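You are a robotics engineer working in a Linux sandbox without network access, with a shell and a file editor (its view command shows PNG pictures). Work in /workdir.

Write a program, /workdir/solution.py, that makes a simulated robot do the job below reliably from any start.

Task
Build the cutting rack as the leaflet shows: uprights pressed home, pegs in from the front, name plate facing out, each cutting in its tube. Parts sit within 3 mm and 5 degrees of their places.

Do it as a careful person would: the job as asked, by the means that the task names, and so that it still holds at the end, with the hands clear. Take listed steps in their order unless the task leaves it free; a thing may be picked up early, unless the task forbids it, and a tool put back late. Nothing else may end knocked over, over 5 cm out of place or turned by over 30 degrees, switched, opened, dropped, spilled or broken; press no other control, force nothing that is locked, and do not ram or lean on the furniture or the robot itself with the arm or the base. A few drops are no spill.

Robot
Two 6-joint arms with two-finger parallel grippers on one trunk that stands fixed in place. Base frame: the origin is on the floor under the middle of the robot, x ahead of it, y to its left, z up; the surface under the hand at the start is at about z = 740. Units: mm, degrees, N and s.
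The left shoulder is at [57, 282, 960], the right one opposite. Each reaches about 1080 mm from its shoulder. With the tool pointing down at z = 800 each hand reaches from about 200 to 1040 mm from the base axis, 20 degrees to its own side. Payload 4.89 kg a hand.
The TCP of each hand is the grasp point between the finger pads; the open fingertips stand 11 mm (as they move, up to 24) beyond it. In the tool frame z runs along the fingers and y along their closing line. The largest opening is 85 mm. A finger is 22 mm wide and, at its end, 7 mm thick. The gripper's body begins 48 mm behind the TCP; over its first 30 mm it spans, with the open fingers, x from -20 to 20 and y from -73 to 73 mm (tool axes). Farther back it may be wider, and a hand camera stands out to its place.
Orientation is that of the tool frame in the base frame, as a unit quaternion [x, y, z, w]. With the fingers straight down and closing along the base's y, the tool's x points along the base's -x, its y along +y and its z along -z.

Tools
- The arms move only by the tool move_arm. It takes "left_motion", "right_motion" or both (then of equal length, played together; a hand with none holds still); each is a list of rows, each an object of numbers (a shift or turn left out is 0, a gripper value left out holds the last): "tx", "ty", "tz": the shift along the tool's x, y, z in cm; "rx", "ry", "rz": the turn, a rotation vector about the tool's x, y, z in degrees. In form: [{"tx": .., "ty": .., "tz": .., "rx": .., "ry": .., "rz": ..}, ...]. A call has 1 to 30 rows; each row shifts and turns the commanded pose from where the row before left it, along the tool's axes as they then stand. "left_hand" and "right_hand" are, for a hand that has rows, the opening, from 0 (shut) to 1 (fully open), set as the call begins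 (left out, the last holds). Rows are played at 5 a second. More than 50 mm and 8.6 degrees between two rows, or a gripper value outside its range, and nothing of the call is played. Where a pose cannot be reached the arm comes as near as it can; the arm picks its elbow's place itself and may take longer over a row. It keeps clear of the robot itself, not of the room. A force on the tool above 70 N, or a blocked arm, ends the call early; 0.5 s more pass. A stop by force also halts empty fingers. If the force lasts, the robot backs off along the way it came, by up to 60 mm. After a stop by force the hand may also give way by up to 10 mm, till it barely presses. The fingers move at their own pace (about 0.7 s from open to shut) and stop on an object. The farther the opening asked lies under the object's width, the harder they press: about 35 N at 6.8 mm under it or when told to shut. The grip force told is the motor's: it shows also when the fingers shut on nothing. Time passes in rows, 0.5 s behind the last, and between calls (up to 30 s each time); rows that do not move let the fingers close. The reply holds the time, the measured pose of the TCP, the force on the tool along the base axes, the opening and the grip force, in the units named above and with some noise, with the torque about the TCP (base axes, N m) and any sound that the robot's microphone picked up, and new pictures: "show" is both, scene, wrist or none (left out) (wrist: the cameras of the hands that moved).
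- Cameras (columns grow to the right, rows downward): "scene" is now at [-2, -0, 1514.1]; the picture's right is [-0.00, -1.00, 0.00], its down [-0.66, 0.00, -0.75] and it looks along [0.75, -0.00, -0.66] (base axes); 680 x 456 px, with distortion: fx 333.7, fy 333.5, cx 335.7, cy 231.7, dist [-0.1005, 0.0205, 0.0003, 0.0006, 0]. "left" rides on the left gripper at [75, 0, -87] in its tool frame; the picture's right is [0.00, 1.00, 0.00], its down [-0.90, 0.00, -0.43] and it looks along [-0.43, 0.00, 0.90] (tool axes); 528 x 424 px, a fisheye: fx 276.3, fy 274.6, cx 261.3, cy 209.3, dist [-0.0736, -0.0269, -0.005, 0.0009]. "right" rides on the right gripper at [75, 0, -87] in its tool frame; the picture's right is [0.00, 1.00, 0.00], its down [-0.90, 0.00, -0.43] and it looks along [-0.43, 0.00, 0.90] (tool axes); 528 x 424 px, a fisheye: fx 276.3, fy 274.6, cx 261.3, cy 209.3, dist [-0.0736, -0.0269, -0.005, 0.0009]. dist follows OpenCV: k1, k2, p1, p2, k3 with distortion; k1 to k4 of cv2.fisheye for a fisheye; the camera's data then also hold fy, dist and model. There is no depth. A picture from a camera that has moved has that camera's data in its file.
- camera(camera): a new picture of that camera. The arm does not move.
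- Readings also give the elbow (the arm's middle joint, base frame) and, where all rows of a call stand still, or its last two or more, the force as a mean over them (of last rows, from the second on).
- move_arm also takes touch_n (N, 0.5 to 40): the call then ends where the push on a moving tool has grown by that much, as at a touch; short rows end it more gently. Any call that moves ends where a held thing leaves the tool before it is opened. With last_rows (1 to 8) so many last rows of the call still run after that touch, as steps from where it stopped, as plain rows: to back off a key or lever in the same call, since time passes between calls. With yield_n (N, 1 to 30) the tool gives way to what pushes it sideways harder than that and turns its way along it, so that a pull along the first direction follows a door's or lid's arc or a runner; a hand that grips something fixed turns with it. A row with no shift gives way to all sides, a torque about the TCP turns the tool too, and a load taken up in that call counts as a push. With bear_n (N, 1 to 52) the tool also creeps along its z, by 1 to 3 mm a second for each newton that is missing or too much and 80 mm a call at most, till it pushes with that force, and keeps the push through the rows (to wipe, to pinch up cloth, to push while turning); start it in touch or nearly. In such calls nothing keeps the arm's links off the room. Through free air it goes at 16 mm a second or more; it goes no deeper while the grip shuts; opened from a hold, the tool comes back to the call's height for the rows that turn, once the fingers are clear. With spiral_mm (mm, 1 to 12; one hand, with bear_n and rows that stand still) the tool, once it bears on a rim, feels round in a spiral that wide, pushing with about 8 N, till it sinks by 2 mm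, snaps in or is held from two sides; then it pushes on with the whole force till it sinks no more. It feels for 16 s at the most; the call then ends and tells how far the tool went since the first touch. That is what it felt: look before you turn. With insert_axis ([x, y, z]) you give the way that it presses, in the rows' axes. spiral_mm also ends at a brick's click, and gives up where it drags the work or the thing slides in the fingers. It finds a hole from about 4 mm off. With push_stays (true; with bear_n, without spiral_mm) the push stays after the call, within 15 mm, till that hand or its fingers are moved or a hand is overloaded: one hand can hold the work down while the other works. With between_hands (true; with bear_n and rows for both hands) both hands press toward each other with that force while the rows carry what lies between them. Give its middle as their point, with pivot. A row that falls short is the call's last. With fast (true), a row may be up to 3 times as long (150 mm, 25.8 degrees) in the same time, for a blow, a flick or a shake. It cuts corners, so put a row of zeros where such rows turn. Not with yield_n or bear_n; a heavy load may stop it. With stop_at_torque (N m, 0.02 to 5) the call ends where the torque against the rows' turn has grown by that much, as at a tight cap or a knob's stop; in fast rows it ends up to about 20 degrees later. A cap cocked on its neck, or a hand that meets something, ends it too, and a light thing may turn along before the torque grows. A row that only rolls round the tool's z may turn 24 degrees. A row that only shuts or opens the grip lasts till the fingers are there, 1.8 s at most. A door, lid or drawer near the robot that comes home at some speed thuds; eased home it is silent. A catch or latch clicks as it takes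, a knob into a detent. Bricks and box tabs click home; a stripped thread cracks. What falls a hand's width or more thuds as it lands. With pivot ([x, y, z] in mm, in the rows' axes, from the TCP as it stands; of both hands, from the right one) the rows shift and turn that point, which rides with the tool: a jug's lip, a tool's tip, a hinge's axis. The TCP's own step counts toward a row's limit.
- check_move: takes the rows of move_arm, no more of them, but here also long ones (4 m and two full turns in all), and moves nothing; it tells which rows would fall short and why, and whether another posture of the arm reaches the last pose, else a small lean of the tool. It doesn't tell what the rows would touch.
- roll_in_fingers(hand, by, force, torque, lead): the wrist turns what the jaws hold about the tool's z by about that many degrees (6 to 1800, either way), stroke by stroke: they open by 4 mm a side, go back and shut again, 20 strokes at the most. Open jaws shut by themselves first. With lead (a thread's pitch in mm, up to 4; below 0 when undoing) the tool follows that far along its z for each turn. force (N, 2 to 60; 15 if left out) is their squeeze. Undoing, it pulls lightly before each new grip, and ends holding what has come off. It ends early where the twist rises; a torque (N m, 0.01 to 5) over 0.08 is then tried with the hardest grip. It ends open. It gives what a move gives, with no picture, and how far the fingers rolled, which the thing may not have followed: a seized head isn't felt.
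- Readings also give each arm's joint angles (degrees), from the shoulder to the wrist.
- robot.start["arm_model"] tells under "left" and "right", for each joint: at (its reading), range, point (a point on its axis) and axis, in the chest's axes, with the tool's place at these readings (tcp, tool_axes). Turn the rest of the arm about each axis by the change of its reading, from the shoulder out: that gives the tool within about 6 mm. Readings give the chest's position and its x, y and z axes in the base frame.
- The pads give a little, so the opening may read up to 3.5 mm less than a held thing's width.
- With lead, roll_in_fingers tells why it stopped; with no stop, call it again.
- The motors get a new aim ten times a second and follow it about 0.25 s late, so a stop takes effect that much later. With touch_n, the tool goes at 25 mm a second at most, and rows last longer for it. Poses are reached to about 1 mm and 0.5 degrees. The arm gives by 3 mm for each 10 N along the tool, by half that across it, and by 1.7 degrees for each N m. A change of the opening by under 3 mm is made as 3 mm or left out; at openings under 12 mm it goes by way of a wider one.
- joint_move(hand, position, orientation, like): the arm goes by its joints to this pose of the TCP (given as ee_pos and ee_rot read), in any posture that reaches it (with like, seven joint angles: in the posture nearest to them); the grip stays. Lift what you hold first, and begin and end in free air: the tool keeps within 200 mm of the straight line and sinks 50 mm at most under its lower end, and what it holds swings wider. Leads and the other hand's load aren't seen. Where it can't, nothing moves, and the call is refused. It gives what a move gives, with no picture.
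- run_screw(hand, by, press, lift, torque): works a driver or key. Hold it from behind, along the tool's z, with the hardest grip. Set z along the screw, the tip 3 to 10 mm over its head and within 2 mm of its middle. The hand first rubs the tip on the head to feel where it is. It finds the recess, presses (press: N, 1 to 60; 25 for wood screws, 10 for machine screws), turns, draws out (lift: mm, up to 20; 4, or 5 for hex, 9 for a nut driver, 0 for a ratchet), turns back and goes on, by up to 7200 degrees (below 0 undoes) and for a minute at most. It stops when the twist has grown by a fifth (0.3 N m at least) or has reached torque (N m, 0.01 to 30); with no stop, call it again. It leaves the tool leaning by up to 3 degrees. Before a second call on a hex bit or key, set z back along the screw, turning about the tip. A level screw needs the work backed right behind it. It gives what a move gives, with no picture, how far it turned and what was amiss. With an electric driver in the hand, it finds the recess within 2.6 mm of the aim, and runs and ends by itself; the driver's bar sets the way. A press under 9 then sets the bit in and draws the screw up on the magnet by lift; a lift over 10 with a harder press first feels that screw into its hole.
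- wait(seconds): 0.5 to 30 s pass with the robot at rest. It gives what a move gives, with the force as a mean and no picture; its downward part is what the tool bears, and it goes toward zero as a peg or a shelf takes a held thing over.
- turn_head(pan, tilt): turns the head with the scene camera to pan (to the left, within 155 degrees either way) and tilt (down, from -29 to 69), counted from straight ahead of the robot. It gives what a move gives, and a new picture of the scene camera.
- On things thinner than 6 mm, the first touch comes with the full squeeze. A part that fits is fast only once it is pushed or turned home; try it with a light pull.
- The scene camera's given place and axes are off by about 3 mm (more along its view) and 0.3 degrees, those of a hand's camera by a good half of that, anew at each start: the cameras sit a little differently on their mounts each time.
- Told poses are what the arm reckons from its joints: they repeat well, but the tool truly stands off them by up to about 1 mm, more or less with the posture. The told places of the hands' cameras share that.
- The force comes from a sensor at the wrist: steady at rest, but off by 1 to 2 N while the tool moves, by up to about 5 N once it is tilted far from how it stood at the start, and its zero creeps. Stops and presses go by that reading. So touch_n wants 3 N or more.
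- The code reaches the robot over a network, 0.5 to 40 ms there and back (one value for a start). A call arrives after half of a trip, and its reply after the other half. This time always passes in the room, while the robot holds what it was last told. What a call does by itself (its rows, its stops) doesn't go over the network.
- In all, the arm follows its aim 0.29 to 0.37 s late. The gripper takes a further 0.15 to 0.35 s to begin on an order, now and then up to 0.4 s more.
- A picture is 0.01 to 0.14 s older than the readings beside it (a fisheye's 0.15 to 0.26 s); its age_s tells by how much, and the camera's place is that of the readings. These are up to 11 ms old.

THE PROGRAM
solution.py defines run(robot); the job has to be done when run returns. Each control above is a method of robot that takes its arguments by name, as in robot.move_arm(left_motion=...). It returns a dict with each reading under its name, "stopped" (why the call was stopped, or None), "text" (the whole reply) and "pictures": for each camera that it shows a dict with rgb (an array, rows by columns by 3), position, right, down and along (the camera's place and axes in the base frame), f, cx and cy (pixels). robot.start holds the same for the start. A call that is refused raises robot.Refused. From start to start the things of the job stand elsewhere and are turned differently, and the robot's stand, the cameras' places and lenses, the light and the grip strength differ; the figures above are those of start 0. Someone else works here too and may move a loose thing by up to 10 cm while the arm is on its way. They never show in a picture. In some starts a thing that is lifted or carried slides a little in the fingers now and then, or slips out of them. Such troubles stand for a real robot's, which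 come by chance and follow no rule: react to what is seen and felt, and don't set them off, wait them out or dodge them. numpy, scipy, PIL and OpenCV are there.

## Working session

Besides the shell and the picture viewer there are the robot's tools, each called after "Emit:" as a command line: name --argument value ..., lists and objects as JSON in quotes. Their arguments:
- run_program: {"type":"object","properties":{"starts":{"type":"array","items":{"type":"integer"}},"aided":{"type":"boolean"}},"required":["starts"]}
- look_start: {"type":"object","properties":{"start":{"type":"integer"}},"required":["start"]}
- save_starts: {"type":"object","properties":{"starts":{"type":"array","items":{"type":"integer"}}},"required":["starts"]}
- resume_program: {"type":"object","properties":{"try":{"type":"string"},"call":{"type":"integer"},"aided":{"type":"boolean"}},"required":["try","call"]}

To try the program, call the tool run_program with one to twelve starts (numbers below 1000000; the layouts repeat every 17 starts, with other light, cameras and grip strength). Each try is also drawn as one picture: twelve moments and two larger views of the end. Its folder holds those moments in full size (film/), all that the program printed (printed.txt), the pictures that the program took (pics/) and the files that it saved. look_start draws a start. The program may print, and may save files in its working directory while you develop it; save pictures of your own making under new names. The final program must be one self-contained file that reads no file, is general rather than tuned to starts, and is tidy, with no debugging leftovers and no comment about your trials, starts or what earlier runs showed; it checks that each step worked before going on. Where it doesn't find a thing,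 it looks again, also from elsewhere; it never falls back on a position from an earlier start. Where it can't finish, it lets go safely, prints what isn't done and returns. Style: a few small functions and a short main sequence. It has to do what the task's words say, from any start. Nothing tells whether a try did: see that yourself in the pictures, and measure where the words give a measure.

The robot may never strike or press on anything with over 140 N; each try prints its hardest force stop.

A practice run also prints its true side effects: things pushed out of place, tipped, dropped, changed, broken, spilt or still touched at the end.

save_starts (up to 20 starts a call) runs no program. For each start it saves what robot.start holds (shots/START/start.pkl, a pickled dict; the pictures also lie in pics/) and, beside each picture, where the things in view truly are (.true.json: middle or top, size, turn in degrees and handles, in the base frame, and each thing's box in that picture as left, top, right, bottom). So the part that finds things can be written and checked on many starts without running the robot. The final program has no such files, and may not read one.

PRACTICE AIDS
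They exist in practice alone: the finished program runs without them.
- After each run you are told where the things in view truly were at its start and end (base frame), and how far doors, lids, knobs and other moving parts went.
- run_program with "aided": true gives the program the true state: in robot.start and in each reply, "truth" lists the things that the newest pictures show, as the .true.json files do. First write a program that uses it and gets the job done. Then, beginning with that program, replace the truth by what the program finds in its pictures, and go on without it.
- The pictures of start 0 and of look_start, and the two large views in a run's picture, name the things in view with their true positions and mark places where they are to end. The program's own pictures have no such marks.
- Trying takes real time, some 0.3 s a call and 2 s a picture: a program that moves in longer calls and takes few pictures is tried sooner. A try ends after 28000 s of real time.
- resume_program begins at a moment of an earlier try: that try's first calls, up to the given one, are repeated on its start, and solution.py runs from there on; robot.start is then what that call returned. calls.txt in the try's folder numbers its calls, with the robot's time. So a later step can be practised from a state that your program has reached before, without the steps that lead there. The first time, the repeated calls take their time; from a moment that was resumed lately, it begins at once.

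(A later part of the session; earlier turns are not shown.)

```bash
cd /workdir && cat src/c_view.py src/d_bench.py
```

```text
# ---------------------------------------------------------------- seeing

class View:
    """A picture with its camera's pose, and the boxes of the hands that stand in it."""

    def __init__(self, picture, mount, hands):
        self.lens, self.hands = picture, hands
        self.rgb = picture["rgb"].astype(np.float32)
        axes = np.column_stack([picture[name] for name in ("right", "down", "along")])
        self.pose = pose(picture["position"], rotvec(axes)) @ mount

    @property
    def eye(self):
        return self.pose[:3, 3]

    def project(self, points, mount=np.eye(4)):
        x, y, z = np.moveaxis(apply(inv(self.pose @ mount), points), -1, 0)
        k = self.lens["dist"]
        if self.lens["model"] == "fisheye":
            radius = np.hypot(x, y) + 1e-9
            off = np.minimum(np.arctan2(radius, z), 1.2)
            scale = off * np.polyval([*k[::-1], 1], off ** 2) / radius
            u, v = x * scale, y * scale
        else:
            x, y = x / z, y / z
            r2 = x * x + y * y
            scale = np.polyval([k[4], k[1], k[0], 1], r2)
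            u = x * scale + 2 * k[2] * x * y + k[3] * (r2 + 2 * x * x)
            v = y * scale + 2 * k[3] * x * y + k[2] * (r2 + 2 * y * y)
        return np.stack([self.lens["cx"] + self.lens["f"] * u, self.lens["cy"] + self.lens["fy"] * v], -1)

    def shows(self, points, boxes):
        """Tells which points lie in the picture, hidden neither by the boxes nor by a hand."""
        pixels = self.project(points)
        inside = ((pixels > 4) & (pixels < np.array(self.rgb.shape[1::-1]) - 5)).all(-1)
        ahead = unit(points - self.eye) @ self.pose[:3, 2] > 0.55
        return inside & ahead & ~hidden(self.eye, points, np.concatenate([boxes, self.hands]))

    def sample(self, pixels):
        return cv2.remap(self.rgb, pixels.astype(np.float32), None, cv2.INTER_CUBIC,
                         borderMode=cv2.BORDER_REPLICATE)

    def colours(self, points):
        """The colours that the picture has at a grid of points; NaN where it doesn't show them."""
        red, green, blue = np.moveaxis(np.log(self.sample(self.project(points)).clip(0) + 8), -1, 0)
        return np.where(self.shows(points, NO_BOXES)[..., None], np.dstack([red - green, blue - green, green]), np.nan)

    @cached_property
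    def table_colour(self):
        colours = self.colours(table_grid(BENCH, 5))
        blueness = colours[..., 1] - colours[..., 0]
        return np.median(colours[blueness >= np.nanpercentile(blueness, 66)], axis=0)

    @cached_property
    def plan(self):
        """The picture's colours laid out on the table's plane, less the table's."""
        return self.colours(table_grid(PLAN, PLAN_STEP)) - self.table_colour

    def cells(self, points):
        """The row and column in the plan where points show."""
        sight = points - self.eye
        ground = self.eye[:2] + sight[..., :2] * (TABLE - self.eye[2]) / sight[..., 2:]
        return np.rint((ground - PLAN[0]) / PLAN_STEP).clip(-9999, 9999).astype(np.int32)

    def likeness(self, colour, boxes):
        """How much the plan looks like that colour, from 0 to 1; NaN where the boxes cover it."""
        hue, off = np.array(colour[:2]), self.plan - colour
        share = self.plan[..., :2] @ hue / (hue @ hue)
        aside = off[..., :2] @ unit(hue[::-1] * (1, -1))
        image = np.clip(1.5 * share - 0.2, 0, 1) * np.exp(-(aside / 0.25) ** 2 - (off[..., 2] / 1.1) ** 2)
        for part in boxes:
            self.paint(image, part, np.nan)
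        return image

    def evidence(self, colours, things):
        """How much more the plan has one of the colours than that of the known things, and their tops."""
        known = np.full((*self.plan.shape[:2], 4), (0, 0, 0, TABLE))
        for thing in sorted(things, key=lambda thing: highest(thing.boxes)):
            for part in grown(thing.boxes, 0 if thing.kind.colour else 3):
                self.paint(known, part, (*(thing.kind.colour or [np.nan] * 3), highest(part[None])))
        bare = cv2.erode(np.uint8(norm(self.plan[..., :2], axis=2) < 0.07), np.ones((5, 5)))
        table = cv2.fillConvexPoly(np.zeros_like(bare), cv2.convexHull(np.argwhere(bare)[:, ::-1].copy()), 1)
        *own, usual = (norm((self.plan - other) * (1, 1, 0.3), axis=2) for other in (*colours, known[..., :3]))
        contrast = 2 * (usual - np.min(own, axis=0)) / (usual + np.min(own, axis=0))
        return np.nan_to_num(contrast).clip(-1, 1) * table, known[..., 3]

    def paint(self, image, part, value):
        cv2.fillConvexPoly(image, cv2.convexHull(self.cells(apply(part, CUBE))[:, ::-1].copy()), value)


def table_grid(area, step):
    return np.dstack(np.broadcast_arrays(*np.ix_(*(np.arange(*span, step) for span in area.T)), TABLE))


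def pick_out(image, cells):
    return image[tuple(np.moveaxis(cells.clip(0, np.array(image.shape[:2]) - 1), -1, 0))]


def sightings(kind, rest, views, boxes, area):
    """Poses on the table where the colour steps as it would at the kind's outline, best first."""
    edges = moved(rest, np.concatenate(kind.edges))
    edges = edges[norm(edges[:, 2] + edges[:, 3], axis=1) > 1.1]
    middle = edges[:, 0].mean(0)
    edges[:, 0] -= middle
    endwise = abs(edges[:, 2, 0] + edges[:, 3, 0]) > abs(edges[:, 2, 1] + edges[:, 3, 1])
    edges = np.concatenate([half[np.linspace(0, len(half) - 1, 24).astype(int)]
                            for half in (edges[endwise], edges[~endwise])])
    spots = table_grid(area, kind.grain).reshape(-1, 3) + middle * Z
    step = np.degrees(1.4 * kind.grain / norm(edges[:, 0, :2], axis=1).max())
    yaws = np.arange(-kind.yaws, kind.yaws, step)
    total, count = np.zeros((2, len(yaws), len(spots)))
    for view in views:
        image = view.likeness(kind.colour, boxes)
        near = pick_out(maximum_filter(image > 0.5, kind.grain), view.cells(spots))
        for i, yaw in enumerate(yaws):
            points, _, face_a, face_b = moved(at(yaw=yaw), edges).swapaxes(0, 1)
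            outward = (face_a + face_b) * (0.4 * kind.grain + 0.5)
            inner, outer = (pick_out(image, view.cells(spots[near, None] + points + k * outward)) for k in (-1, 1))
            a, b = ((view.eye - spots[near]) @ face.T - (points * face).sum(1) for face in (face_a, face_b))
            rise = np.where(a * b < 0, inner - outer, np.nan)
            total[i, near] += np.nansum(rise, axis=1)
            count[i, near] += np.isfinite(rise).sum(1)
    scores = total / (count + 15)
    while scores.max() > 0.2:
        i, j = np.unravel_index(np.argmax(scores), scores.shape)
        yield scores[i, j], at(*spots[j], yaws[i]) @ at(*-middle) @ rest
        scores[np.ix_(abs(yaws - yaws[i]) < 2.5 * step, norm(spots - spots[j], axis=1) < 2.5 * kind.grain)] = 0


def tumbles(kind, views, things, last):
    """Poses, however turned, where a part that fell from its last pose would explain the views; best first."""
    colours = PLATE_FACES if kind is PLATE else [kind.colour]
    rng, maps = np.random.default_rng(0), [view.evidence(colours, things) for view in views]
    points, along, face_a, face_b = rng.permutation(np.concatenate(kind.edges))[:80].swapaxes(0, 1)
    inward = np.where(face_b.any(1, keepdims=True), -face_a - face_b, 3 * np.cross(along, face_a))
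    skin = points + inward - kind.middle

    def score(points):
        total = np.zeros(points.shape[:-1])
        for view, (image, tops) in zip(views, maps):
            cells = view.cells(points)
            total += pick_out(image, cells) * (points[..., 2] > pick_out(tops, cells))
        return np.where(points[..., 2] > TABLE, total / len(views), -1)

    spots = rng.uniform((*last[:2, 3] - 150, TABLE), (*last[:2, 3] + 150, TABLE + 110), (100000, 3))
    spots = spots[np.argsort(-score(spots))[:1200]]
    turns, scores = Rotation.random(len(spots), rng).as_matrix(), np.full(len(spots), -np.inf)
    turns[::3] = last[:3, :3]
    for size in np.geomspace(30, 3, 150):
        steps = size * rng.normal(size=(2, *spots.shape)) * rng.random((2, *spots.shape)) ** 2
        new_spots, new_turns = spots + steps[0], turns @ Rotation.from_rotvec(steps[1] / kind.levers).as_matrix()
        new = score(new_spots[:, None] + skin @ new_turns.swapaxes(1, 2)).mean(1)
        better = new > scores
        spots[better], turns[better], scores[better] = new_spots[better], new_turns[better], new[better]
        keep = np.argsort(-scores)[:round(0.985 * len(spots))]
        spots, turns, scores = spots[keep], turns[keep], scores[keep]
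    given = []
    for spot, axes in zip(spots[scores > 0.2], turns):
        place = pose(spot, rotvec(axes)) @ at(*-kind.middle)
        place = min((place @ twin for twin in kind.twins), key=lambda twin: angle(twin, last))
        if all(angle(place, other) > 20 or distance(place, other) > 15 for other in given):
            given.append(place)
            yield place


def visible_edges(view, edges, boxes):
    """The samples of the edges that a view shows; of a round face only the outline counts."""
    sight = unit(view.eye - edges[:, 0])
    facing = np.einsum("nij,nj->ni", edges[:, 2:], sight)
    smooth = (edges[:, 2] * edges[:, 3]).sum(1) > 0.9
    keep = np.where(smooth, facing.prod(1) < 0, facing.max(1) > 0.15)
    keep &= abs((sight * edges[:, 1]).sum(1)) < 0.98
    return edges[keep][view.shows(edges[keep, 0], boxes)]


def contrast_across(view, pixels, along, across, offsets, blur):
    """How clearly an edge runs at each offset across each sample, from 0 to 1."""
    lines = pixels[:, None] + offsets[:, None] * across[:, None]
    profile = np.mean([view.sample(lines + k * along[:, None]) for k in (-1.5, -0.5, 0.5, 1.5)], 0)
    step = offsets[1] - offsets[0]
    slope = norm(gaussian_filter1d(profile, blur / step, axis=1, order=1), axis=2) / step
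    return slope / (slope + 4 + 0.02 * profile.mean(2))


def probe(shown, trace, x, reach):
    """Looks across the edges up to `reach` pixels to either side of where parameters x put them.

    Gives the offsets, the contrast there, and how each sample moves with each parameter.
    """
    offsets = np.linspace(-reach - 1.5, reach + 1.5, 61)
    contrast, motion = [], []
    for view, edges in shown:
        pixels = trace(x, view, edges[:, 0])
        along = unit(trace(x, view, edges[:, 0] + 0.1 * edges[:, 1]) - pixels)
        across = along[:, ::-1] * (-1, 1)
        contrast.append(contrast_across(view, pixels, along, across, offsets, max(0.6, reach / 20)))
        motion.append(np.transpose([((trace(x + d, view, edges[:, 0]) - pixels) * across).sum(1) * 100
                                    for d in np.eye(len(x)) / 100]))
    return offsets, np.concatenate(contrast), np.concatenate(motion)


def best_jump(offsets, contrast, motion, scale):
    """Of many steps of about that scale, the one that lays most samples on edges."""
    steps = np.random.default_rng(0).normal(size=(3000, motion.shape[1])) * scale
    steps[0] = 0
    index = np.rint((steps @ motion.T - offsets[0]) / (offsets[1] - offsets[0]))
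    index = np.clip(index, 0, len(offsets) - 1).astype(int)
    score = maximum_filter(contrast, (1, 3))[np.arange(len(contrast)), index].mean(1)
    return steps[np.argmax(score - 0.002 * (steps ** 2).sum(1))]


def nearest_edges(offsets, contrast, reach):
    """For each sample the offset of the edge that it belongs to, and that edge's contrast."""
    before, here, after = contrast[:, :-2], contrast[:, 1:-1], contrast[:, 2:]
    peaks = here * (here >= before) * (here > after)
    best = np.argmax(peaks * np.exp(-(offsets[1:-1] / reach) ** 2), axis=1)
    a, b, c, strength = (v[np.arange(len(best)), best] for v in (before, here, after, peaks))
    fine = np.clip((a - c) / (2 * (a - 2 * b + c) - 1e-9), -1, 1)
    return offsets[1:-1][best] + fine * (offsets[1] - offsets[0]), strength


def align(edges, views, boxes, frame, spread):
    """Fits edges (base frame) to the views.

    `spread` says how far they may shift and turn about the axes of `frame`, and with six more
    values how far the camera may on its mount. Gives the edges' motion, the mount's, and the
    share of the visible samples that then lie on an edge.
    """
    free = np.flatnonzero(spread)

    def motions(x):
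        full = np.zeros(12)
        full[free] = x * np.asarray(spread)[free]
        return frame @ pose(full[:3], full[3:6]) @ inv(frame), pose(full[6:9], full[9:])

    def trace(x, view, points):
        motion, mount = motions(x)
        return view.project(apply(motion, points), mount)

    shown = [(view, visible_edges(view, edges, boxes)) for view in views]
    shown = [(view, seen) for view, seen in shown if len(seen) >= 12]
    x = np.zeros(len(free))
    if not shown:
        return *motions(x), 0.0
    sway = np.percentile(norm(probe(shown, trace, x, 1)[2], axis=1), 80)
    for scale in (1, 0.5, 0.25, 0.12):
        if sway * scale > 1:
            x += best_jump(*probe(shown, trace, x, 3 * sway * scale), scale)
    for reach in (2.5, 1.8, 1.5):
        offsets, contrast, motion = probe(shown, trace, x, reach)
        miss, strength = nearest_edges(offsets, contrast, reach)
        for _ in range(5):
            weight = strength ** 2 / (1 + (miss / (reach / 3.5)) ** 2) ** 2
            step = np.linalg.solve(motion.T * weight @ motion + np.eye(len(x)), motion.T @ (weight * miss) - x)
            x, miss = x + step, miss - motion @ step
    pixels_per_mm = np.concatenate([view.lens["f"] / norm(seen[:, 0] - view.eye, axis=1) for view, seen in shown])
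    return *motions(x), np.mean((abs(miss) < np.maximum(0.8, 0.55 * pixels_per_mm)) & (strength > 0.3))


# ---------------------------------------------------------------- what stands where

TABLE_BOX = box((400, 1300), 900, (TABLE - 40, TABLE))
IN_SEAT = (0.7, 0.7, 0.5, 1, 1, 1)
GOOD_FIT = 0.5


def on_table(kind, reach):
    """The spread of a thing that stands on the table and may be about `reach` off."""
    radius = max(norm(part[:2, :3].sum(1)) for part in kind.boxes)
    return reach, reach, 0, 0, 0, np.degrees(reach / radius)


def around(thing, reach):
    return thing.pose[:2, 3] + np.array([[-reach], [reach]])


class Bench:
    """The things on the table, as last measured."""

    def __init__(self):
        self.things = []

    def all(self, kind):
        return [thing for thing in self.things if thing.kind is kind]

    def family(self, thing):
        return [thing] + [t for child in self.things if child.seat.owner is thing for t in self.family(child)]

    def boxes(self, without=()):
        return np.concatenate([NO_BOXES, *(t.boxes for t in self.things if t not in without)])

    def add(self, kind, place):
        thing = Thing(kind, Seat(None, place))
        self.things += [thing, *(Thing(part, Seat(thing, seat, (0, 0, rise)))
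                                 for part, seat, rise in CONTENTS.get(kind, ()))]
        return thing

    def fit(self, thing, views, spread, frame=None, least_fit=None):
        """Moves a thing, with what it carries, onto its edges in the views; tells how well they fit."""
        edges = np.concatenate([t.edges for t in self.family(thing)])
        frame = at(*thing.pose[:3, 3]) if frame is None else frame
        motion, _, support = align(edges, views, grown(self.boxes(), -1.5), frame, spread)
        if support > (thing.kind.least_fit if least_fit is None else least_fit):
            thing.pose = motion @ thing.pose
        return support

    def search(self, thing, views, area=BENCH, to_beat=0):
        """Looks for a thing anywhere in an area of the table; tells whether it is found."""
        kind, before, others = thing.kind, thing.seat, self.boxes(without=self.family(thing))
        rest = at(z=12 if kind in RAILS else 0)
        close = [view for view in views if len(view.hands)] or views
        best = 0, before
        for score, place in islice(sightings(kind, rest, views, others, area), 4):
            thing.seat = Seat(None, place)
            support = min(self.fit(thing, close, on_table(kind, reach)) for reach in (0.5 * kind.grain, 1))
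            if support > max(GOOD_FIT, to_beat) and gaps(thing.boxes, np.array([TABLE_BOX, *others])).min() > -4:
                best = max(best, (support + 0.5 * score, thing.seat), key=lambda entry: entry[0])
        thing.seat = best[1]
        return best[1] is not before

    def trace(self, part, views, last):
        """Looks for a part that fell from its last pose, however it lies; tells whether it is found."""
        kind, others = part.kind, [thing for thing in self.things if thing is not part]
        solid = np.array([TABLE_BOX, *self.boxes(without=[part])])

        def refined(place):
            part.seat = Seat(None, place)
            for reach in (2.5, 1, 0.5):
                spread = reach * np.array((1, 1, 1, *np.degrees(1 / kind.levers)))
                support = self.fit(part, views, spread, part.pose @ at(*kind.middle), least_fit=0)
            near = gaps(part.boxes, solid).min(0) < 3
            rests = near[1:].any() or near[0] and abs(part.pose[2, :3]).max() > 0.95
            return support * (rests and lowest(part.boxes) > TABLE - 3), part.pose

        fits = [refined(place) for place in islice(tumbles(kind, views, others, last), 10)]
        long_axis, rolls = np.eye(3)[np.argmin(kind.levers)], range(45, 360, 45) if kind.rests else ()
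        fits += [refined(place @ turn(roll * long_axis, kind.middle)) for _, place in fits for roll in rolls]
        support, best = max(fits, key=itemgetter(0), default=(0, last))
        if support < (0.7 if kind is PEG else 0.6):
            part.seat = NOWHERE
            return False
        part.seat = Seat(None, grounded(kind, levelled(kind, best), solid))
        if angle(part.pose, best) > 12 or self.fit(part, views, on_table(kind, 1)) < support - 0.06:
            part.seat = Seat(None, best)
        return True


def levelled(kind, place):
    """The nearest pose in which a part lies square on one of its sides."""
    axis = np.argmax(abs(place[2, :3]))
    lean = np.cross(place[:3, axis] * np.sign(place[2, axis]), Z)
    return turn(np.degrees(lean), apply(place, kind.middle)) @ place


def grounded(kind, place, solid):
    """The pose of a part, made to touch what is under it where it nearly does."""
    gap = gaps(place @ kind.boxes, solid).min()
    return at(z=-gap if abs(gap) < 3 else 0) @ place
```

```bash
cd /workdir && cat src/b_shapes.py src/b_shapes2.py src/e_arm.py src/f_job.py
```

```text
# ---------------------------------------------------------------- shapes
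# An edge is a row of samples, each a point, the edge's direction and its two faces' normals.

SQUARE = np.array([(1, -1), (1, 1), (-1, 1), (-1, -1)])
ROUND = np.array([(np.cos(a), np.sin(a)) for a in np.radians(np.arange(0, 360, 15))])


def edge(start, end, normal_a, normal_b):
    length = norm(end - start)
    count = int(np.clip(length / 3, 1, 6 + length / 12))
    return [(start + (end - start) * (i + 1) / (count + 1), unit(end - start), normal_a, normal_b)
            for i in range(count)]


def shell(outline, *levels):
    """The edges of a solid that has the outline at each level (z, half size in x, half size in y)."""
    levels = [(levels[0][0], 0, 0), *levels, (levels[-1][0], 0, 0)]
    rings = np.array([[(a * u, b * v, z) for u, v in outline] for z, a, b in levels], float)
    ahead = np.roll(rings, -1, axis=1)
    faces = unit(np.cross(ahead[1:] - rings[:-1], rings[1:] - ahead[:-1]))
    samples = []
    for i, k in product(range(1, len(levels) - 1), range(len(outline))):
        samples += edge(rings[i, k], ahead[i, k], faces[i - 1, k], faces[i, k])
        if i < len(levels) - 2 and levels[i + 1][0] - levels[i][0] > 4:
            samples += edge(rings[i, k], rings[i + 1, k], faces[i, k - 1], faces[i, k])
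    return np.array(samples)


def hole(outline, a, b, x=0, y=0, z=0):
    """The rim of a hole in an upward face."""
    ring = np.array([(x + a * u, y + b * v, z) for u, v in outline], float)
    return np.array([sample for p, q in zip(ring, np.roll(ring, -1, axis=0))
                     for sample in edge(p, q, Z, np.zeros(3))])


def moved(frame, edges):
    result = edges @ frame[:3, :3].T
    result[:, 0] += frame[:3, 3]
    return result


def slab(a, b, low, high, x=0):
    return moved(at(x), shell(SQUARE, (low, a, b), (high, a, b)))


def grips(width, centres, yaws, depths, pitches, leans=(0,), shift=0, frame=np.eye(4)):
    """Ways to hold a part, each (cost, width, tool pose in the part's frame).

    The pads meet the part at a centre (x, y, z, cost), that deep from their tips. Pitch turns
    the tool about its closing line, lean tilts that line, and a pitched pad meets the part
    nearer to its lower corner by `shift` for each degree.
    """
    ways = []
    for (*centre, cost), yaw, depth, pitch, lean in product(centres, yaws, depths, pitches, leans):
        tool = frame @ at(*centre, yaw) @ DOWN @ pose(rotvec=(lean, 0, 0)) @ pose(rotvec=(0, pitch, 0))
        cost += (lean / 5) ** 2 + (max(depths) - depth) / 3
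        ways.append((cost, width, tool @ at(shift * pitch, 0, depth - fingertip(width))))
    return ways
def fingertip(opening):
    """How far the fingertips stand beyond the TCP."""
    return np.sqrt(57 ** 2 - (opening / 2 - 5.7) ** 2) - 32.5


@lru_cache
def hand_boxes(opening):
    """The gripper in its tool frame: fingers and links, then palm, body, lamp and camera."""
    gap, tip = opening / 2, fingertip(opening)
    finger = [box(11, (gap, gap + 7.5), (tip - 38, tip)),
              box(8, (gap + 7, gap + 13.5), (tip - 38, tip - 4)),
              box(19.5, (gap, gap + 14), (tip - 56, tip - 33)),
              box(14, (gap + 13, gap + 31), (tip - 52, tip - 36)),
              box(19.5, (0.85 * gap, gap + 34), (tip - 66, tip - 52)),
              box(19.5, (0, 58 + gap / 3), (-95, tip - 66))]
    body = [box(20, 42, (-100, -48)), box(38, 38, (-290, -78)),
            box((-58, -30), 20, (-122, -81)), box((60, 101), 22, (-118, -82))]
    return np.array([*finger, *(at(yaw=180) @ part for part in finger), *body])


# ---------------------------------------------------------------- the arms

WRIST_BEHIND_TCP, WRIST_LINK, WRIST_ASIDE, ARM_LENGTH, ROLL_LIMIT = 242, 100, 134, 808, 168


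def tool_at(x, y, z, lean_x=0, lean_y=0, yaw=0):
    return pose((x, y, z), (lean_x, lean_y, 0)) @ at(yaw=yaw) @ DOWN


class Arm:
    """One arm: where it is, what it can reach, and its moves."""

    def __init__(self, robot, side):
        self.robot, self.side, self.sign = robot, side, 1 if side == "left" else -1
        start = robot.start
        self.shoulder = start["chest position"] + start["arm_model"][side]["point"][0] @ np.array(start["chest axes"])
        self.mount = np.eye(4)
        self.read(start)

    def read(self, reply):
        rotation = Rotation.from_quat(reply[self.side + "_ee_rot"])
        self.pose = pose(reply[self.side + "_ee_pos"], rotation.as_rotvec(degrees=True))
        self.opening, self.grip_force = reply[self.side + "_opening"], reply[self.side + "_grip_force"]

    def settle(self):
        self.read(self.robot.wait(seconds=0.5))
        return self

    def posture(self, tools):
        """For tool poses: the forearm's end from the shoulder, the wrist's link and side, its roll."""
        along = tools[..., :3, 2]
        wrist = tools[..., :3, 3] - WRIST_BEHIND_TCP * along - self.shoulder
        heading = np.arctan2(wrist[..., 1], wrist[..., 0])
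        heading += self.sign * np.arcsin(WRIST_ASIDE / norm(wrist[..., :2], axis=-1).clip(WRIST_ASIDE))
        left = np.stack([-np.sin(heading), np.cos(heading), 0 * heading], -1)
        link = unit(np.cross(along, left))
        roll = np.degrees(np.arctan2(*(-(link * tools[..., :3, axis]).sum(-1) for axis in (1, 0))))
        return wrist + self.sign * WRIST_ASIDE * left - WRIST_LINK * link, link, left, roll

    def spare(self, tools):
        """How much reach is left at tool poses; below 0 they are out of reach."""
        forearm, _, _, roll = self.posture(tools)
        return np.where(abs(roll) < ROLL_LIMIT, ARM_LENGTH - norm(forearm, axis=-1), -100)

    def within_reach(self, tool):
        """The pose, drawn in toward the shoulder as far as need be."""
        forearm = self.posture(tool)[0]
        excess = norm(forearm[:2]) - np.sqrt(ARM_LENGTH ** 2 - forearm[2] ** 2)
        return pose(-max(0, excess) * unit(forearm * (1, 1, 0))) @ tool

    def boxes(self, tools, opening):
        """The hand, the wrist and the forearm's end at tool poses."""
        forearm, link, left, _ = self.posture(tools)
        frames = np.zeros((2, *tools.shape))
        frames[..., 3, 3] = 1
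        for frame, (x, y) in zip(frames, ((link, -self.sign * left), (unit(-forearm), left))):
            frame[..., :3, :] = np.stack([x, y, np.cross(x, y), self.shoulder + forearm], -1)
        parts = [tools @ part for part in hand_boxes(opening)]
        return np.stack([*parts, frames[0] @ box(55, (0, 190), 55), frames[1] @ box((-55, 300), 55, 55)], -3)

    def line(self, start, end, step):
        """Poses from start to end, about a step apart, that don't wind the wrist past its stop."""
        ends = []
        for tool in (start, end):
            lean = unit(np.cross(-Z, tool[:3, 2])) * np.degrees(np.arccos(np.clip(-tool[2, 2], -1, 1)))
            yaw = yaw_of(pose(rotvec=-lean) @ tool @ DOWN)
            ends.append([*tool[:3, 3], *lean[:2], yaw + 360 * round((self.posture(tool)[3] - yaw) / 360)])
        change = np.subtract(*ends)
        count = int(max(norm(change[:3]) / step, norm(change[3:]) / min(7, step / 2))) + 1
        return [tool_at(*values) for values in np.linspace(*ends, count + 1)[1:]]

    def follow(self, path, **options):
        """Moves through the poses; gives the reason if the move ends early."""
        for first in range(0, len(path), 30):
            poses = [self.pose, *path[first:first + 30]]
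            steps = [inv(a) @ b for a, b in zip(poses, poses[1:])]
            rows = [dict(zip(("tx", "ty", "tz", "rx", "ry", "rz"), map(float, (*s[:3, 3] / 10, *rotvec(s)))))
                    for s in steps]
            try:
                reply = self.robot.move_arm(**{self.side + "_motion": rows}, **options)
            except self.robot.Refused as refusal:
                return str(refusal)
            self.read(reply)
            if reply["stopped"] or distance(self.pose, poses[-1]) > 15:
                return reply["stopped"] or "fell short"
        return None

    def slide(self, goal, step=4, **options):
        return self.follow(self.line(self.pose, goal, step), **options)

    def shift(self, by, step=4, **options):
        return self.slide(pose(by) @ self.pose, step, **options)

    def feel_in(self):
        """Feels round for the hole that the held part has just missed."""
        self.follow([self.pose] * 5, bear_n=8, spiral_mm=3.5, insert_axis=(-self.pose[2, :3]).tolist())

    def grip(self, opening):
        self.follow([self.pose], **{self.side + "_hand": float(np.clip(opening / 85, 0, 1))})

    def clasp(self, width):
        """Shuts the fingers on a soft thing only until they just bear on it."""
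        for opening in width - np.arange(1.7, 4, 0.7):
            self.grip(opening)
            if np.mean([self.settle().grip_force for _ in range(3)]) > 0.35:
                return
            self.grip(opening + 4)

    def look(self):
        self.settle()
        picture = self.robot.camera(camera=self.side)["pictures"][self.side]
        return View(picture, self.mount, self.pose @ hand_boxes(self.opening)[:-1])


# ---------------------------------------------------------------- planning

@dataclass
class Plan:
    """An arm's grip on a part: the tool's pose in the part's frame, and the fingers' opening."""
    cost: float
    arm: Arm = None
    tool: np.ndarray = None
    width: float = 0
    opening: float = 0

    @property
    def holds(self):
        return self.arm.opening > self.width - 4.5


def crowding(boxes, obstacles):
    """For each row of boxes a cost that grows as they near the obstacles; endless where they touch."""
    near = gaps(boxes.reshape(-1, 4, 4), obstacles).reshape(len(boxes), -1)
    return np.where(near.min(1) < 0.6, np.inf, (np.maximum(0, 1 - near / 8) ** 2).sum(1) / 3)


def plan_grip(bench, arms, part, start, goal, limit=np.inf):
    """The best way to take a part from one seat to another with a single grip; no arm if none is under the limit."""
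    costs, widths, tools = map(np.array, zip(*part.kind.grips))
    for snag in part.snags:
        costs = costs + 5 * (abs((tools - snag) / (0.25, 0.25, 0.25, 15)).max((1, 2)) < 1)
    poses = np.array([start.pose, goal.pose, start.exit @ start.pose, goal.exit @ goal.pose])[:, None] @ tools
    tilt = np.degrees(np.arccos(np.clip(-poses[..., 2, 2], -1, 1))).max(0)
    others = [TABLE_BOX, *bench.boxes(without=[part])]
    stations = []   # the part's pose, the hand's rise over it, whether the hand is open
    for seat in (start, goal):
        stations += [(seat.pose, 0, False), *((seat.pose, rise, True) for rise in (0, 25, 50))]
    stations += [(pose(share * goal.exit[:3, 3]) @ goal.pose, 0, False) for share in (0.4, 1)]
    best = Plan(limit)
    for arm, width, (slack, extra) in product(arms, set(widths), ((14, 0), (7, 1.5))):
        spare, roll = arm.spare(poses).min(0), abs(arm.posture(poses)[3]).max(0)
        total = costs + extra + (tilt / 12) ** 2 + (roll / 130) ** 2 + 2 * np.exp(-spare / 12) + np.exp(-spare / 100)
        total[(spare < 0) | (tilt > 62) | (widths != width)] = np.inf
        wide = min(85, width + slack)
        for batch in np.array_split(np.argsort(total), len(total) // 40 + 1):
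            for place, rise, is_open in stations:
                batch = batch[total[batch] < best.cost]
                if len(batch):
                    hand = arm.boxes(at(z=rise) @ place @ tools[batch], wide if is_open else width)
                    total[batch] += crowding(hand, np.array([*others, *(place @ part.kind.boxes)[part.kind.tender]]))
            for i in batch:
                if total[i] < best.cost:
                    best = Plan(total[i], arm, tools[i], width, wide)
    return best


def lowest(boxes):
    return (boxes[:, 2, 3] - abs(boxes[:, 2, :3]).sum(1)).min()


def highest(boxes):
    return (boxes[:, 2, 3] + abs(boxes[:, 2, :3]).sum(1)).max()


def plan_route(bench, arm, goal):
    """Poses that take the hand and its load to the goal: straight if near, else over everything."""
    load = [thing for thing in bench.things if thing.seat.owner is arm]
    carried = np.concatenate([NO_BOXES, *(inv(arm.pose) @ thing.boxes for thing in load)])
    obstacles = np.array([TABLE_BOX, *bench.boxes(without=load)])

    def moving(tool):
        return np.concatenate([arm.boxes(tool, round(arm.opening)), tool @ carried])

    def raised(tool, margin):
        return at(z=max(0, max(highest(obstacles), TABLE + 140) + margin - lowest(moving(tool)))) @ tool

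    def path(corners, step):
        return [arm.within_reach(tool) for a, b in zip([arm.pose, *corners], corners) for tool in arm.line(a, b, step)]

    def clearance(tools):
        return min(gaps(moving(tool), obstacles).min() for tool in tools)

    at_ends = clearance([arm.pose, goal])
    routes = [[goal]] if distance(arm.pose, goal) < 110 and at_ends > 0 else []
    routes += [[raised(arm.pose, margin), raised(goal, margin), goal] for margin in (25, 5, -25, -55)]
    for needed in (min(8, at_ends - 0.5), min(0.5, at_ends - 0.5)):
        for corners in routes:
            if clearance(path(corners, 14)) > needed:
                tools = [arm.pose, *path(corners, 30)]
                return [tool for leg in zip(tools, tools[1:]) for tool in arm.line(*leg, 8 if clearance(leg) < 12 else 40)]
    raise Trouble("there is no free way for the hand")
```

```bash
cd /workdir && cat src/g_job.py
```

```text
# ---------------------------------------------------------------- the job

HOVER = 70
STOPOVER = 10   # the cost of gripping a part anew
STEADY = (0.25, 0.5, 0.25, 0.3, 0.3, 0.3)
ON_MOUNT = (1.5, 1.5, 2, 0.3, 0.3, 0.3)
STAND_OFF = {DARK_RAIL: (-75, 0, 0), GREEN_RAIL: (-75, 0, 0), PLATE: (-25, 0, 0), PEG: (0, 0, 12)}
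GUIDED_BELOW = {DARK_RAIL: 41, GREEN_RAIL: 29}   # the height over its seat where a rail is past the last step
KIT = {UPRIGHT: 2, DARK_RAIL: 1, GREEN_RAIL: 1, PEG: 2, PLATE: 1, TUBE: 6, CUTTING: 6}
LOOSE_THINGS = (GREEN_RAIL, DARK_RAIL, HOLDER, HOLDER, BLOCK, BLOCK, STAND, PEG, PEG)


class Job:
    def __init__(self, robot):
        self.robot, self.bench = robot, Bench()
        self.arms = [Arm(robot, "left"), Arm(robot, "right")]
        self.base = self.busy = None
        self.done = []

    # ------------------------------------------------------------ getting about

    def travel(self, arm, goal):
        if self.busy not in (None, arm):
            self.park(self.busy)
        self.busy = arm
        stop = arm.follow(plan_route(self.bench, arm, goal))
        if stop:
            raise Trouble(f"a move ended early: {stop}")

    def park(self, arm):
        self.travel(arm, tool_at(480, arm.sign * 520, 1080))
        self.busy = None

    def look_from(self, arm, tool):
        self.travel(arm, tool)
        return arm.look()

    def head_view(self):
        return View(self.robot.turn_head(pan=0, tilt=42)["pictures"]["scene"], np.eye(4), NO_BOXES)

    # ------------------------------------------------------------ finding things

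    def survey(self):
        """Finds the base, sets the hands' cameras right by it, and then finds all the rest."""
        for arm in self.arms:
            self.park(arm)
        views = [self.head_view()]
        self.base = self.bench.add(BASE, at(*BENCH.mean(0), TABLE))
        self.find(self.base, views, self.base.pose[:3, 3])
        for arm in self.arms:
            self.calibrate(arm)
            x, y = self.base.pose[:2, 3]
            views += [self.look_from(arm, tool_at(x - 110, y + arm.sign * aside, 1060, 0, -10)) for aside in (110, 380)]
        for kind in LOOSE_THINGS:
            self.find(self.bench.add(kind, at()), views, self.base.pose[:3, 3])
        for kind in RAILS:
            self.bench.add(REST, self.bench.all(kind)[0].pose @ at(z=-12))
        cuttings = self.bench.all(CUTTING)
        scores = [[leafiness(cutting, plant, views) for plant in PLANT_ORDER] for cutting in cuttings]
        for cutting, i in zip(cuttings, linear_sum_assignment(scores, maximize=True)[1]):
            cutting.plant = PLANT_ORDER[i]

    def look_at(self, point):
        """A view of a point from above, by the hand that reaches there best."""
        tool = tool_at(point[0] - 25, point[1], max(highest(self.bench.boxes()), TABLE + 140) + 60, 0, -10)
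        return self.look_from(max(self.arms, key=lambda arm: arm.spare(tool)), tool)

    def find(self, thing, views, near):
        """Searches the views for a thing, then the table from close by, beginning near a point."""
        spots = [apply(self.base.pose, np.array((x, y, 0))) for x in (-130, 0, 110) for y in range(-480, 481, 160)]
        for spot in (None, *sorted(spots, key=lambda spot: norm(spot - near))):
            if self.bench.search(thing, views if spot is None else [self.look_at(spot)]):
                if thing.kind is not PEG:
                    return
                if self.bench.search(thing, [self.look_at(thing.pose[:3, 3])], around(thing, 25)):
                    return
        raise Trouble(f"the {thing.kind.name} is not to be found")

    def calibrate(self, arm):
        """Learns how the camera sits on its hand from four views of the base."""
        views = []
        for aside, height, yaw in ((150, 200, 0), (60, 150, 90), (60, 90, 0), (60, 90, -90)):
            views.append(self.look_from(arm, at(*self.base.pose[:3, 3]) @ tool_at(-20, arm.sign * aside, height, yaw=yaw)))
            self.bench.fit(self.base, views[-1:], on_table(BASE, 7))
        for scale in (1, 0.3):
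            spread = scale * np.array((*on_table(BASE, 2), *ON_MOUNT))
            motion, mount, support = align(self.base.edges, views, grown(self.base.boxes, -1.5), self.base.pose, spread)
            self.base.pose, arm.mount = motion @ self.base.pose, arm.mount @ mount
            for view in views:
                view.pose = view.pose @ mount

    def locate(self, thing, view):
        """Measures a thing anew, after the one that it stands on; tells whether that one is found."""
        root = thing.root
        support = self.bench.fit(root, [view], on_table(root.kind, 2))
        return support > root.kind.least_fit or (
            root.kind.colour is not None and self.bench.search(root, [view], around(root, 130), support + 0.2))

    def shows(self, part, view):
        """Measures a part anew; tells whether the view shows it in its seat."""
        if not self.locate(part, view):
            return False
        return part.seat.owner is None or self.bench.fit(part, [view], IN_SEAT, part.pose) > part.kind.least_fit

    def confirms(self, part, view):
        """Tells whether a part is in its seat beyond doubt: of a cutting the leaves must show too."""
        return self.shows(part, view) and (not part.plant or leafiness(part, part.plant, [view]) > 0.15)

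    def check_hold(self, plan, part, view):
        """Measures how the part sits in the fingers: as before, or slid down and drooping."""
        if not plan.holds:
            raise Trouble(f"the {part.kind.name} is not in the fingers")
        pads = plan.arm.pose @ at(z=fingertip(plan.width) - 6)
        level = unit(np.cross(pads[:3, 1], -Z))
        pads[:3, 0], pads[:3, 2] = level, np.cross(level, pads[:3, 1])
        before, sliding = part.pose, (0.5, 0.5, 4, 0.3, part.kind.swing, 0.3)
        support, best = self.bench.fit(part, [view], STEADY, pads), part.seat
        for sunk in (0, 5, 10) if part.kind in (UPRIGHT, TUBE) and support < 0.7 else (0,):
            part.pose = pose(sunk * pads[:3, 2]) @ before
            slid = max(self.bench.fit(part, [view], sliding, pads) for _ in range(2))
            if slid >= support + 0.08:
                support, best = slid, part.seat
        part.seat = best
        if max(support, slid) < part.kind.least_fit:
            raise Trouble(f"the {part.kind.name} has moved in the fingers")

    def measure(self, plan, part, seat):
        """Measures the held part and its seat in one picture; tells whether the seat is found."""
        view = plan.arm.look()
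        self.check_hold(plan, part, view)
        if seat.owner is None:
            return True
        found = self.locate(seat.owner, view)
        if found and seat.owner.seat.owner:
            self.bench.fit(seat.owner, [view], IN_SEAT, seat.owner.pose)
        return found

    # ------------------------------------------------------------ moving parts

    def pick(self, plan, part):
        arm, planned = plan.arm, part.pose

        def aim(height):
            if not self.shows(part, arm.look()) or distance(planned, part.pose) > 6 or angle(planned, part.pose) > 6:
                raise Trouble(f"the {part.kind.name} is not where it was")
            arm.slide(at(z=height) @ part.pose @ plan.tool)

        self.travel(arm, at(z=HOVER) @ part.pose @ plan.tool)
        arm.grip(plan.opening)
        aim(HOVER)
        if arm.slide(part.pose @ plan.tool, touch_n=6):
            part.snags += (plan.tool,)
            raise Trouble(f"the fingers met something by the {part.kind.name}")
        aim(0)
        if part.kind is CUTTING:
            arm.clasp(plan.width)
        else:
            arm.grip(plan.width - 8)
        held = inv(arm.pose) @ part.pose
        held[1, 3] = inv(plan.tool)[1, 3]
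        origin, floor, part.seat = part.seat, lowest(part.boxes), Seat(arm, held)
        arm.slide(origin.exit @ arm.pose, touch_n=25)
        self.check_hold(plan, part, arm.look())
        if lowest(part.boxes) < floor + 2:
            arm.slide(inv(origin.exit) @ arm.pose, touch_n=4)
            part.seat, part.snags = origin, (*part.snags, plan.tool)
            raise Trouble(f"the {part.kind.name} does not come up with the hand")

    def place(self, plan, part, seat):
        arm, in_rack = plan.arm, seat.owner is not None and seat.owner.root is self.base
        stand_off = pose(STAND_OFF.get(part.kind, (0, 0, 0))) if in_rack else at()
        special = {PEG: self.push_in, DARK_RAIL: self.thread, GREEN_RAIL: self.thread} if in_rack else {}
        insert = special.get(part.kind, self.lower_in)
        for _ in range(3):
            self.travel(arm, stand_off @ entrance(part, seat))
            known, is_in = self.base.pose, False
            if not self.measure(plan, part, seat):
                raise Trouble(f"the {seat.owner.root.kind.name} is not where it was")
            if part.kind in RAILS and distance(known, self.base.pose) < 2.5 and angle(known, self.base.pose) < 1:
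                self.base.pose = known  # a held rail hides too much of the rack for a fine measure
            arm.slide(stand_off @ entrance(part, seat), touch_n=12)
            try:
                is_in = insert(plan, part, seat)
            finally:
                if not is_in:
                    arm.slide(seat.exit @ arm.pose, touch_n=25)
            if is_in:
                break
        else:
            raise Trouble(f"the {part.kind.name} does not go in")
        part.seat = seat
        self.release(plan)
        if in_rack and part.kind is UPRIGHT:
            self.press(arm, part)
        if not (self.confirms(part, arm.look()) or self.confirms(part, self.look_at(part.pose[:3, 3]))):
            raise Trouble(f"the {part.kind.name} is not seen in its place")

    def lower_in(self, plan, part, seat):
        """Lowers a part into its seat, and feels round where it catches; tells whether it is in."""
        arm, left = plan.arm, np.inf
        slack = 12 if part.kind is UPRIGHT else 2
        line_up(arm, part, seat)
        if seat.owner is None:
            arm.shift(to_go(part, seat) - 6 * Z, 1.5, touch_n=4)
            return True
        for _ in range(6):
            arm.shift(to_go(part, seat) - Z, 2.5, touch_n=part.kind.touch)
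            self.measure(plan, part, seat)
            before, left = left, -to_go(part, seat)[2]
            if left < slack:
                return norm(to_go(part, seat)[:2]) < 4
            if left > before - 1:
                if part.kind is CUTTING:
                    break
                arm.feel_in()
        return False

    def thread(self, plan, rail, seat):
        """Eases a rail down the uprights, giving way to them; tells whether it is on both.

        Where an end hangs on a step, the rail is levelled and swayed. Where it binds below the
        steps, it is left to slide the rest, since pushing on would wedge it.
        """
        arm, hangs = plan.arm, 0
        line_up(arm, rail, seat)
        for _ in range(45):
            low, high = sorted((rail.pose @ at(y=y) - seat.pose)[2, 3] for y in UPRIGHT_YS)
            askew, guided = high - low > 4.5, high < GUIDED_BELOW[rail.kind]
            hangs += askew
            if high < 2.5 or askew and (guided or hangs > 8):
                break
            middle = at(*rail.pose[:2, 3], seat.pose[2, 3] + high - (1 if askew else 4), yaw_of(rail.pose))
            path = arm.line(arm.pose, middle @ inv(rail.seat.place), 0.4 if hangs else 1)
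            sways = (0.9 if hangs and not guided else 0) * np.sin(np.arange(len(path))[::-1] * np.pi / 2)
            arm.follow([turn(yaw * Z, middle[:3, 3]) @ tool for yaw, tool in zip(sways, path)], yield_n=1.5, touch_n=12)
            self.check_hold(plan, rail, arm.look())
        return high < GUIDED_BELOW[rail.kind] + 3

    def push_in(self, plan, peg, seat):
        """Slides a peg into its hole, a little high so that its head clears the rail; tells whether it is in."""
        arm = plan.arm
        arm.slide(at(z=0.8) @ entrance(peg, seat), 2, touch_n=4)
        rise = (at(z=0.8) @ entrance(peg, seat) - arm.pose)[2, 3]
        for depth in (-23, 1, 1, 1, 1):
            x, y, _ = (seat.pose @ at(depth) - peg.pose)[:3, 3]
            arm.shift((x, y, rise), 1.5, touch_n=4)
            self.measure(plan, peg, seat)
            left = to_go(peg, seat) @ seat.pose[:3, 0]
            if not 1.5 < left < 27.5:
                break
            rise = 0.5 if depth > 0 and left > 17 else 0
            if left < 17:   # let go for a moment, a wedged peg lines up with its hole
                arm.grip(plan.opening)
                arm.grip(plan.width - 8)
        return left < 2

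    def release(self, plan):
        plan.arm.grip(plan.opening)
        plan.arm.slide(plan.arm.within_reach(at(z=HOVER) @ plan.arm.pose), 8)

    def press(self, arm, upright):
        """Presses an upright home with the shut fingers."""
        home = upright.pose @ at(z=104 + fingertip(0)) @ DOWN
        arm.grip(0)
        for _ in range(3):
            self.travel(arm, at(z=25) @ home)
            arm.slide(home, 2, touch_n=5)
            arm.follow([arm.pose] * 20, bear_n=50)
            proud = arm.pose[2, 3] - home[2, 3]
            for _ in range(2):  # the first move only takes the push off
                arm.slide(at(z=HOVER) @ home, 12)
            if proud < 2:
                return
        raise Trouble("the upright does not snap home")

    def stopovers(self, part):
        """The free seats where a part may be put down to be gripped anew."""
        kind, base = part.kind, self.base.pose
        if kind is CUTTING:
            seats = [Seat(tube, at(z=120), (0, 0, 74)) for tube in self.bench.all(TUBE)]
            seats += [Seat(block, place, (0, 0, rise)) for block in self.bench.all(BLOCK) for _, place, rise in CONTENTS[BLOCK]]
            return [seat for seat in seats if min(distance(seat.pose, t.pose) for t in self.bench.all(CUTTING)) > 20]
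        if kind is GREEN_RAIL:
            return [Seat(None, self.bench.all(REST)[0].pose @ at(z=12))]
        if kind is PLATE:
            return [Seat(self.bench.all(STAND)[0], at(z=12, yaw=yaw), (0, 0, 20)) for yaw in (0, 180)]
        rests = [lying(kind, rotation) for rotation in kind.rests]
        rests = sorted(rests, key=lambda rest: -rest[2, :3] @ part.pose[2, :3])[:1] + rests[:2] * (kind is PEG)
        spots = {UPRIGHT: [at(-22, y, 24, yaw) for y in (-110, 110) for yaw in ALONG_X],
                 PEG: [at(-150, y, 0, yaw) for y in (-170, 170) for yaw in range(0, 360, 45)]}.get(kind, ())
        places = [base @ spot @ rest for spot in spots for rest in rests]
        others = self.bench.boxes(without=[part, self.base])
        return [Seat(None, place) for place in places if gaps(place @ kind.boxes, others).min() > 9]

    def next_move(self, part, goal):
        """The plan for the part's next move and where that ends: at the goal or on the cheapest way there."""
        stops = [seat for seat in self.stopovers(part) if distance(seat.pose, goal.pose) > 20]
        ways = dict.fromkeys([goal, *stops], (np.inf, Plan(np.inf), goal))   # effort, first plan, first stop
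        here, effort, first = part.seat, 0, ()
        while here is not goal:
            for there in ways:
                spent = effort + (0 if there is goal else STOPOVER ** 2)
                allowed = min(ways[there][0], ways[goal][0]) - spent
                unsure = part.kind is PEG and here.pose[2, 3] > TABLE + 0.5   # only a flat peg is measured finely
                if allowed > 0 and not (unsure and there is goal):
                    plan = plan_grip(self.bench, self.arms, part, here, there, np.sqrt(allowed))
                    if plan.arm:
                        ways[there] = spent + plan.cost ** 2, *(first or (plan, there))
            here = min(ways, key=lambda seat: ways[seat][0])
            effort, *first = ways.pop(here)
        return first

    def free(self, kind, plant=None):
        return [thing for thing in self.bench.all(kind) if thing not in self.done and thing.plant == plant]

    def source(self, kind, goal, plant=None):
        """The handiest free part of a kind that a hand can bring to the goal, if there is one."""
        parts = sorted(self.free(kind, plant),
                       key=lambda part: part.pose[0, 3] if plant else distance(part.pose, goal.pose))
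        return next((part for part in parts if self.next_move(part, goal)[0].arm), None)

    def put_back(self, plan, part, seat):
        """Returns a held part to a seat; failing that, lowers it until it stands on something."""
        try:
            self.place(plan, part, seat)
        except Trouble:
            if part.seat.owner is plan.arm and plan.holds:
                plan.arm.shift((TABLE - lowest(part.boxes) - 5) * Z, touch_n=4)

    def recover(self, plan, part, seats):
        """Frees the hand after a trouble, and finds the part again: in one of the seats or fallen."""
        if part.seat.owner is plan.arm and plan.holds:
            self.put_back(plan, part, seats[0])
        last = part.pose
        if part.seat.owner is plan.arm:
            part.seat = seats[0]
        self.release(plan)
        seats = sorted((seat for seat in seats if seat.owner), key=lambda seat: distance(seat.pose, last))
        if not any(self.sits_in(part, seat) for seat in seats):
            self.retrieve(part, last)
            near = (seat for seat in seats if distance(seat.pose, part.pose) < 2 and angle(seat.pose, part.pose) < 2)
            part.seat = next(near, part.seat)
        if part.kind is UPRIGHT and part.seat.owner is self.base:
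            self.press(plan.arm, part)

    def sits_in(self, part, seat):
        part.seat = NOWHERE
        view = self.look_at(seat.pose[:3, 3])
        if not self.locate(seat.owner, view):
            self.find(seat.owner.root, [view], seat.pose[:3, 3])
            view = self.look_at(seat.pose[:3, 3])
        part.seat = seat
        return self.confirms(part, view)

    def retrieve(self, part, last):
        """Looks from five sides where a part was last, and then ever farther from there."""
        part.seat = NOWHERE
        spots = [self.base.pose @ at(x, y) for x in (-100, 110) for y in range(-440, 441, 220)]
        for spot in (last, *sorted(spots, key=lambda spot: distance(spot, last))) if part.kind not in (TUBE, CUTTING) else ():
            views = [self.look_at(spot[:3, 3] + (x, y, 0)) for x, y in ((0, 0), (0, 130), (110, 0), (0, -130), (-110, 0))]
            if self.bench.trace(part, views, pose(spot[:3, 3], rotvec(last))):
                twins = [part.pose @ twin for twin in part.kind.twins]
                part.pose = min(twins, key=lambda twin: (part.kind is PLATE and facing(twin, views) < 0, angle(twin, last)))
                return
        raise Trouble(f"the {part.kind.name} is lost")

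    def install(self, kind, goal, plant=None):
        """Brings a part to its place in the rack, setting about it anew after each trouble."""
        part = self.source(kind, goal, plant) or self.free(kind, plant)[0]
        for _ in range(12):
            if kind is UPRIGHT and part.seat.owner is None:    # so that the hand will lean over free room
                twins = [part.pose @ twin for twin in kind.twins]
                part.pose = min(twins, key=lambda twin: twin[2, :2] @ np.sign(goal.place[:2, 3]))
            origin, (plan, seat) = part.seat, self.next_move(part, goal)
            if plan.arm is None:
                raise Trouble(f"there is no way to grip the {kind.name}")
            try:
                if kind in RAILS and seat is goal:
                    self.locate(self.base, self.look_from(plan.arm, goal.exit @ goal.pose @ plan.tool))
                self.pick(plan, part)
                self.place(plan, part, seat)
            except Trouble as trouble:
                print(f"{trouble}; trying again".capitalize())
                self.recover(plan, part, [origin, seat])
            if part.seat.owner is goal.owner and distance(part.pose, goal.pose) < 3:
                self.done.append(part)
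                return part
        raise Trouble(f"the {kind.name} could not be put in its place")

    def ease(self, goal, plant):
        """How easily the hand that is nearest to a cutting reaches its goal."""
        cutting = min(self.free(CUTTING, plant), key=lambda part: part.pose[0, 3])
        arm = min(self.arms, key=lambda arm: norm(arm.shoulder - cutting.pose[:3, 3]))
        return arm.spare(goal.pose @ DOWN)

    def build(self):
        base = self.base
        uprights = [self.install(UPRIGHT, Seat(base, at(5, y, 24), (0, 0, 28))) for y in UPRIGHT_YS]
        self.install(DARK_RAIL, Seat(base, at(5, 0, 48.7), (0, 0, 90)))
        green = self.install(GREEN_RAIL, Seat(base, at(5, 0, 94), (0, 0, 45)))
        for upright in uprights:
            self.install(PEG, Seat(upright, at(-8, 0, 78.2), (-38, 0, 0)))
        self.install(PLATE, Seat(base, at(-32.5, 0, 24), (0, 0, 20)))
        tubes = [self.install(TUBE, Seat(green, at(0, y, -87), (0, 0, 106))) for y in TUBE_YS]
        goals = [(Seat(tube, at(z=120), (0, 0, 74)), plant) for tube, plant in zip(tubes, PLANT_ORDER)]
        goals.sort(key=lambda entry: self.ease(*entry))
        while goals:
            possible = (i for i, entry in enumerate(goals) if self.source(CUTTING, *entry))
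            self.install(CUTTING, *goals.pop(next(possible, 0)))


def lying(kind, rotation):
    """The pose of a part, so turned, that rests with its middle over the origin."""
    place = rotation @ at(*-kind.middle)
    return at(z=-lowest(place @ kind.boxes)) @ place


def leafiness(cutting, plant, views):
    """How much of the place of a cutting's leaves has that plant's colour, from 0 to 1."""
    leaves = apply(cutting.pose, np.array([list(product((-2, 0, 2), range(-9, 10, 3), range(20, 52, 4)))]))
    hues = np.concatenate([view.colours(leaves)[0] - view.table_colour for view in views])[:, :2]
    return np.nan_to_num(np.exp(-(norm(hues - LEAVES[plant], axis=1) / 0.3) ** 2)).mean()


def facing(plate, views):
    """Above 0 if a name plate at that pose has its light face where the views show it."""
    face = apply(plate, np.array([list(product((0,), range(-30, 31, 5), (12, 18, 24)))]))
    lights = [view.colours(face)[0, :, 2] - view.table_colour[2] + 0.6 for view in views]
    return np.nansum([light * (unit(face[0] - view.eye) @ plate[:3, 0]) for light, view in zip(lights, views)])


def entrance(part, seat):
    """The pose of the hand that holds a part just outside its seat."""
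    return seat.exit @ seat.pose @ inv(part.seat.place)


def line_up(arm, part, seat):
    """Brings a held part exactly before its seat. The joints stick and slip, so each move misses a little."""
    for allowed in np.geomspace(0.5, 2, 10):
        if abs(seat.exit @ seat.pose @ part.kind.boxes - part.boxes)[:, :2].sum(2).max() < allowed:
            return
        arm.slide(entrance(part, seat), touch_n=12)


def to_go(part, seat):
    return (seat.pose - part.pose)[:3, 3]


def run(robot):
    job = Job(robot)
    try:
        job.survey()
        job.build()
        print("The rack is built.")
    except Trouble as trouble:
        missing = Counter(KIT) - Counter(part.kind for part in job.done)
        print(f"Giving up: {trouble}. Not in place:", ", ".join(f"{n} x {kind.name}" for kind, n in missing.items()))
    with suppress(Trouble):
        job.park(job.busy or job.arms[0])
```

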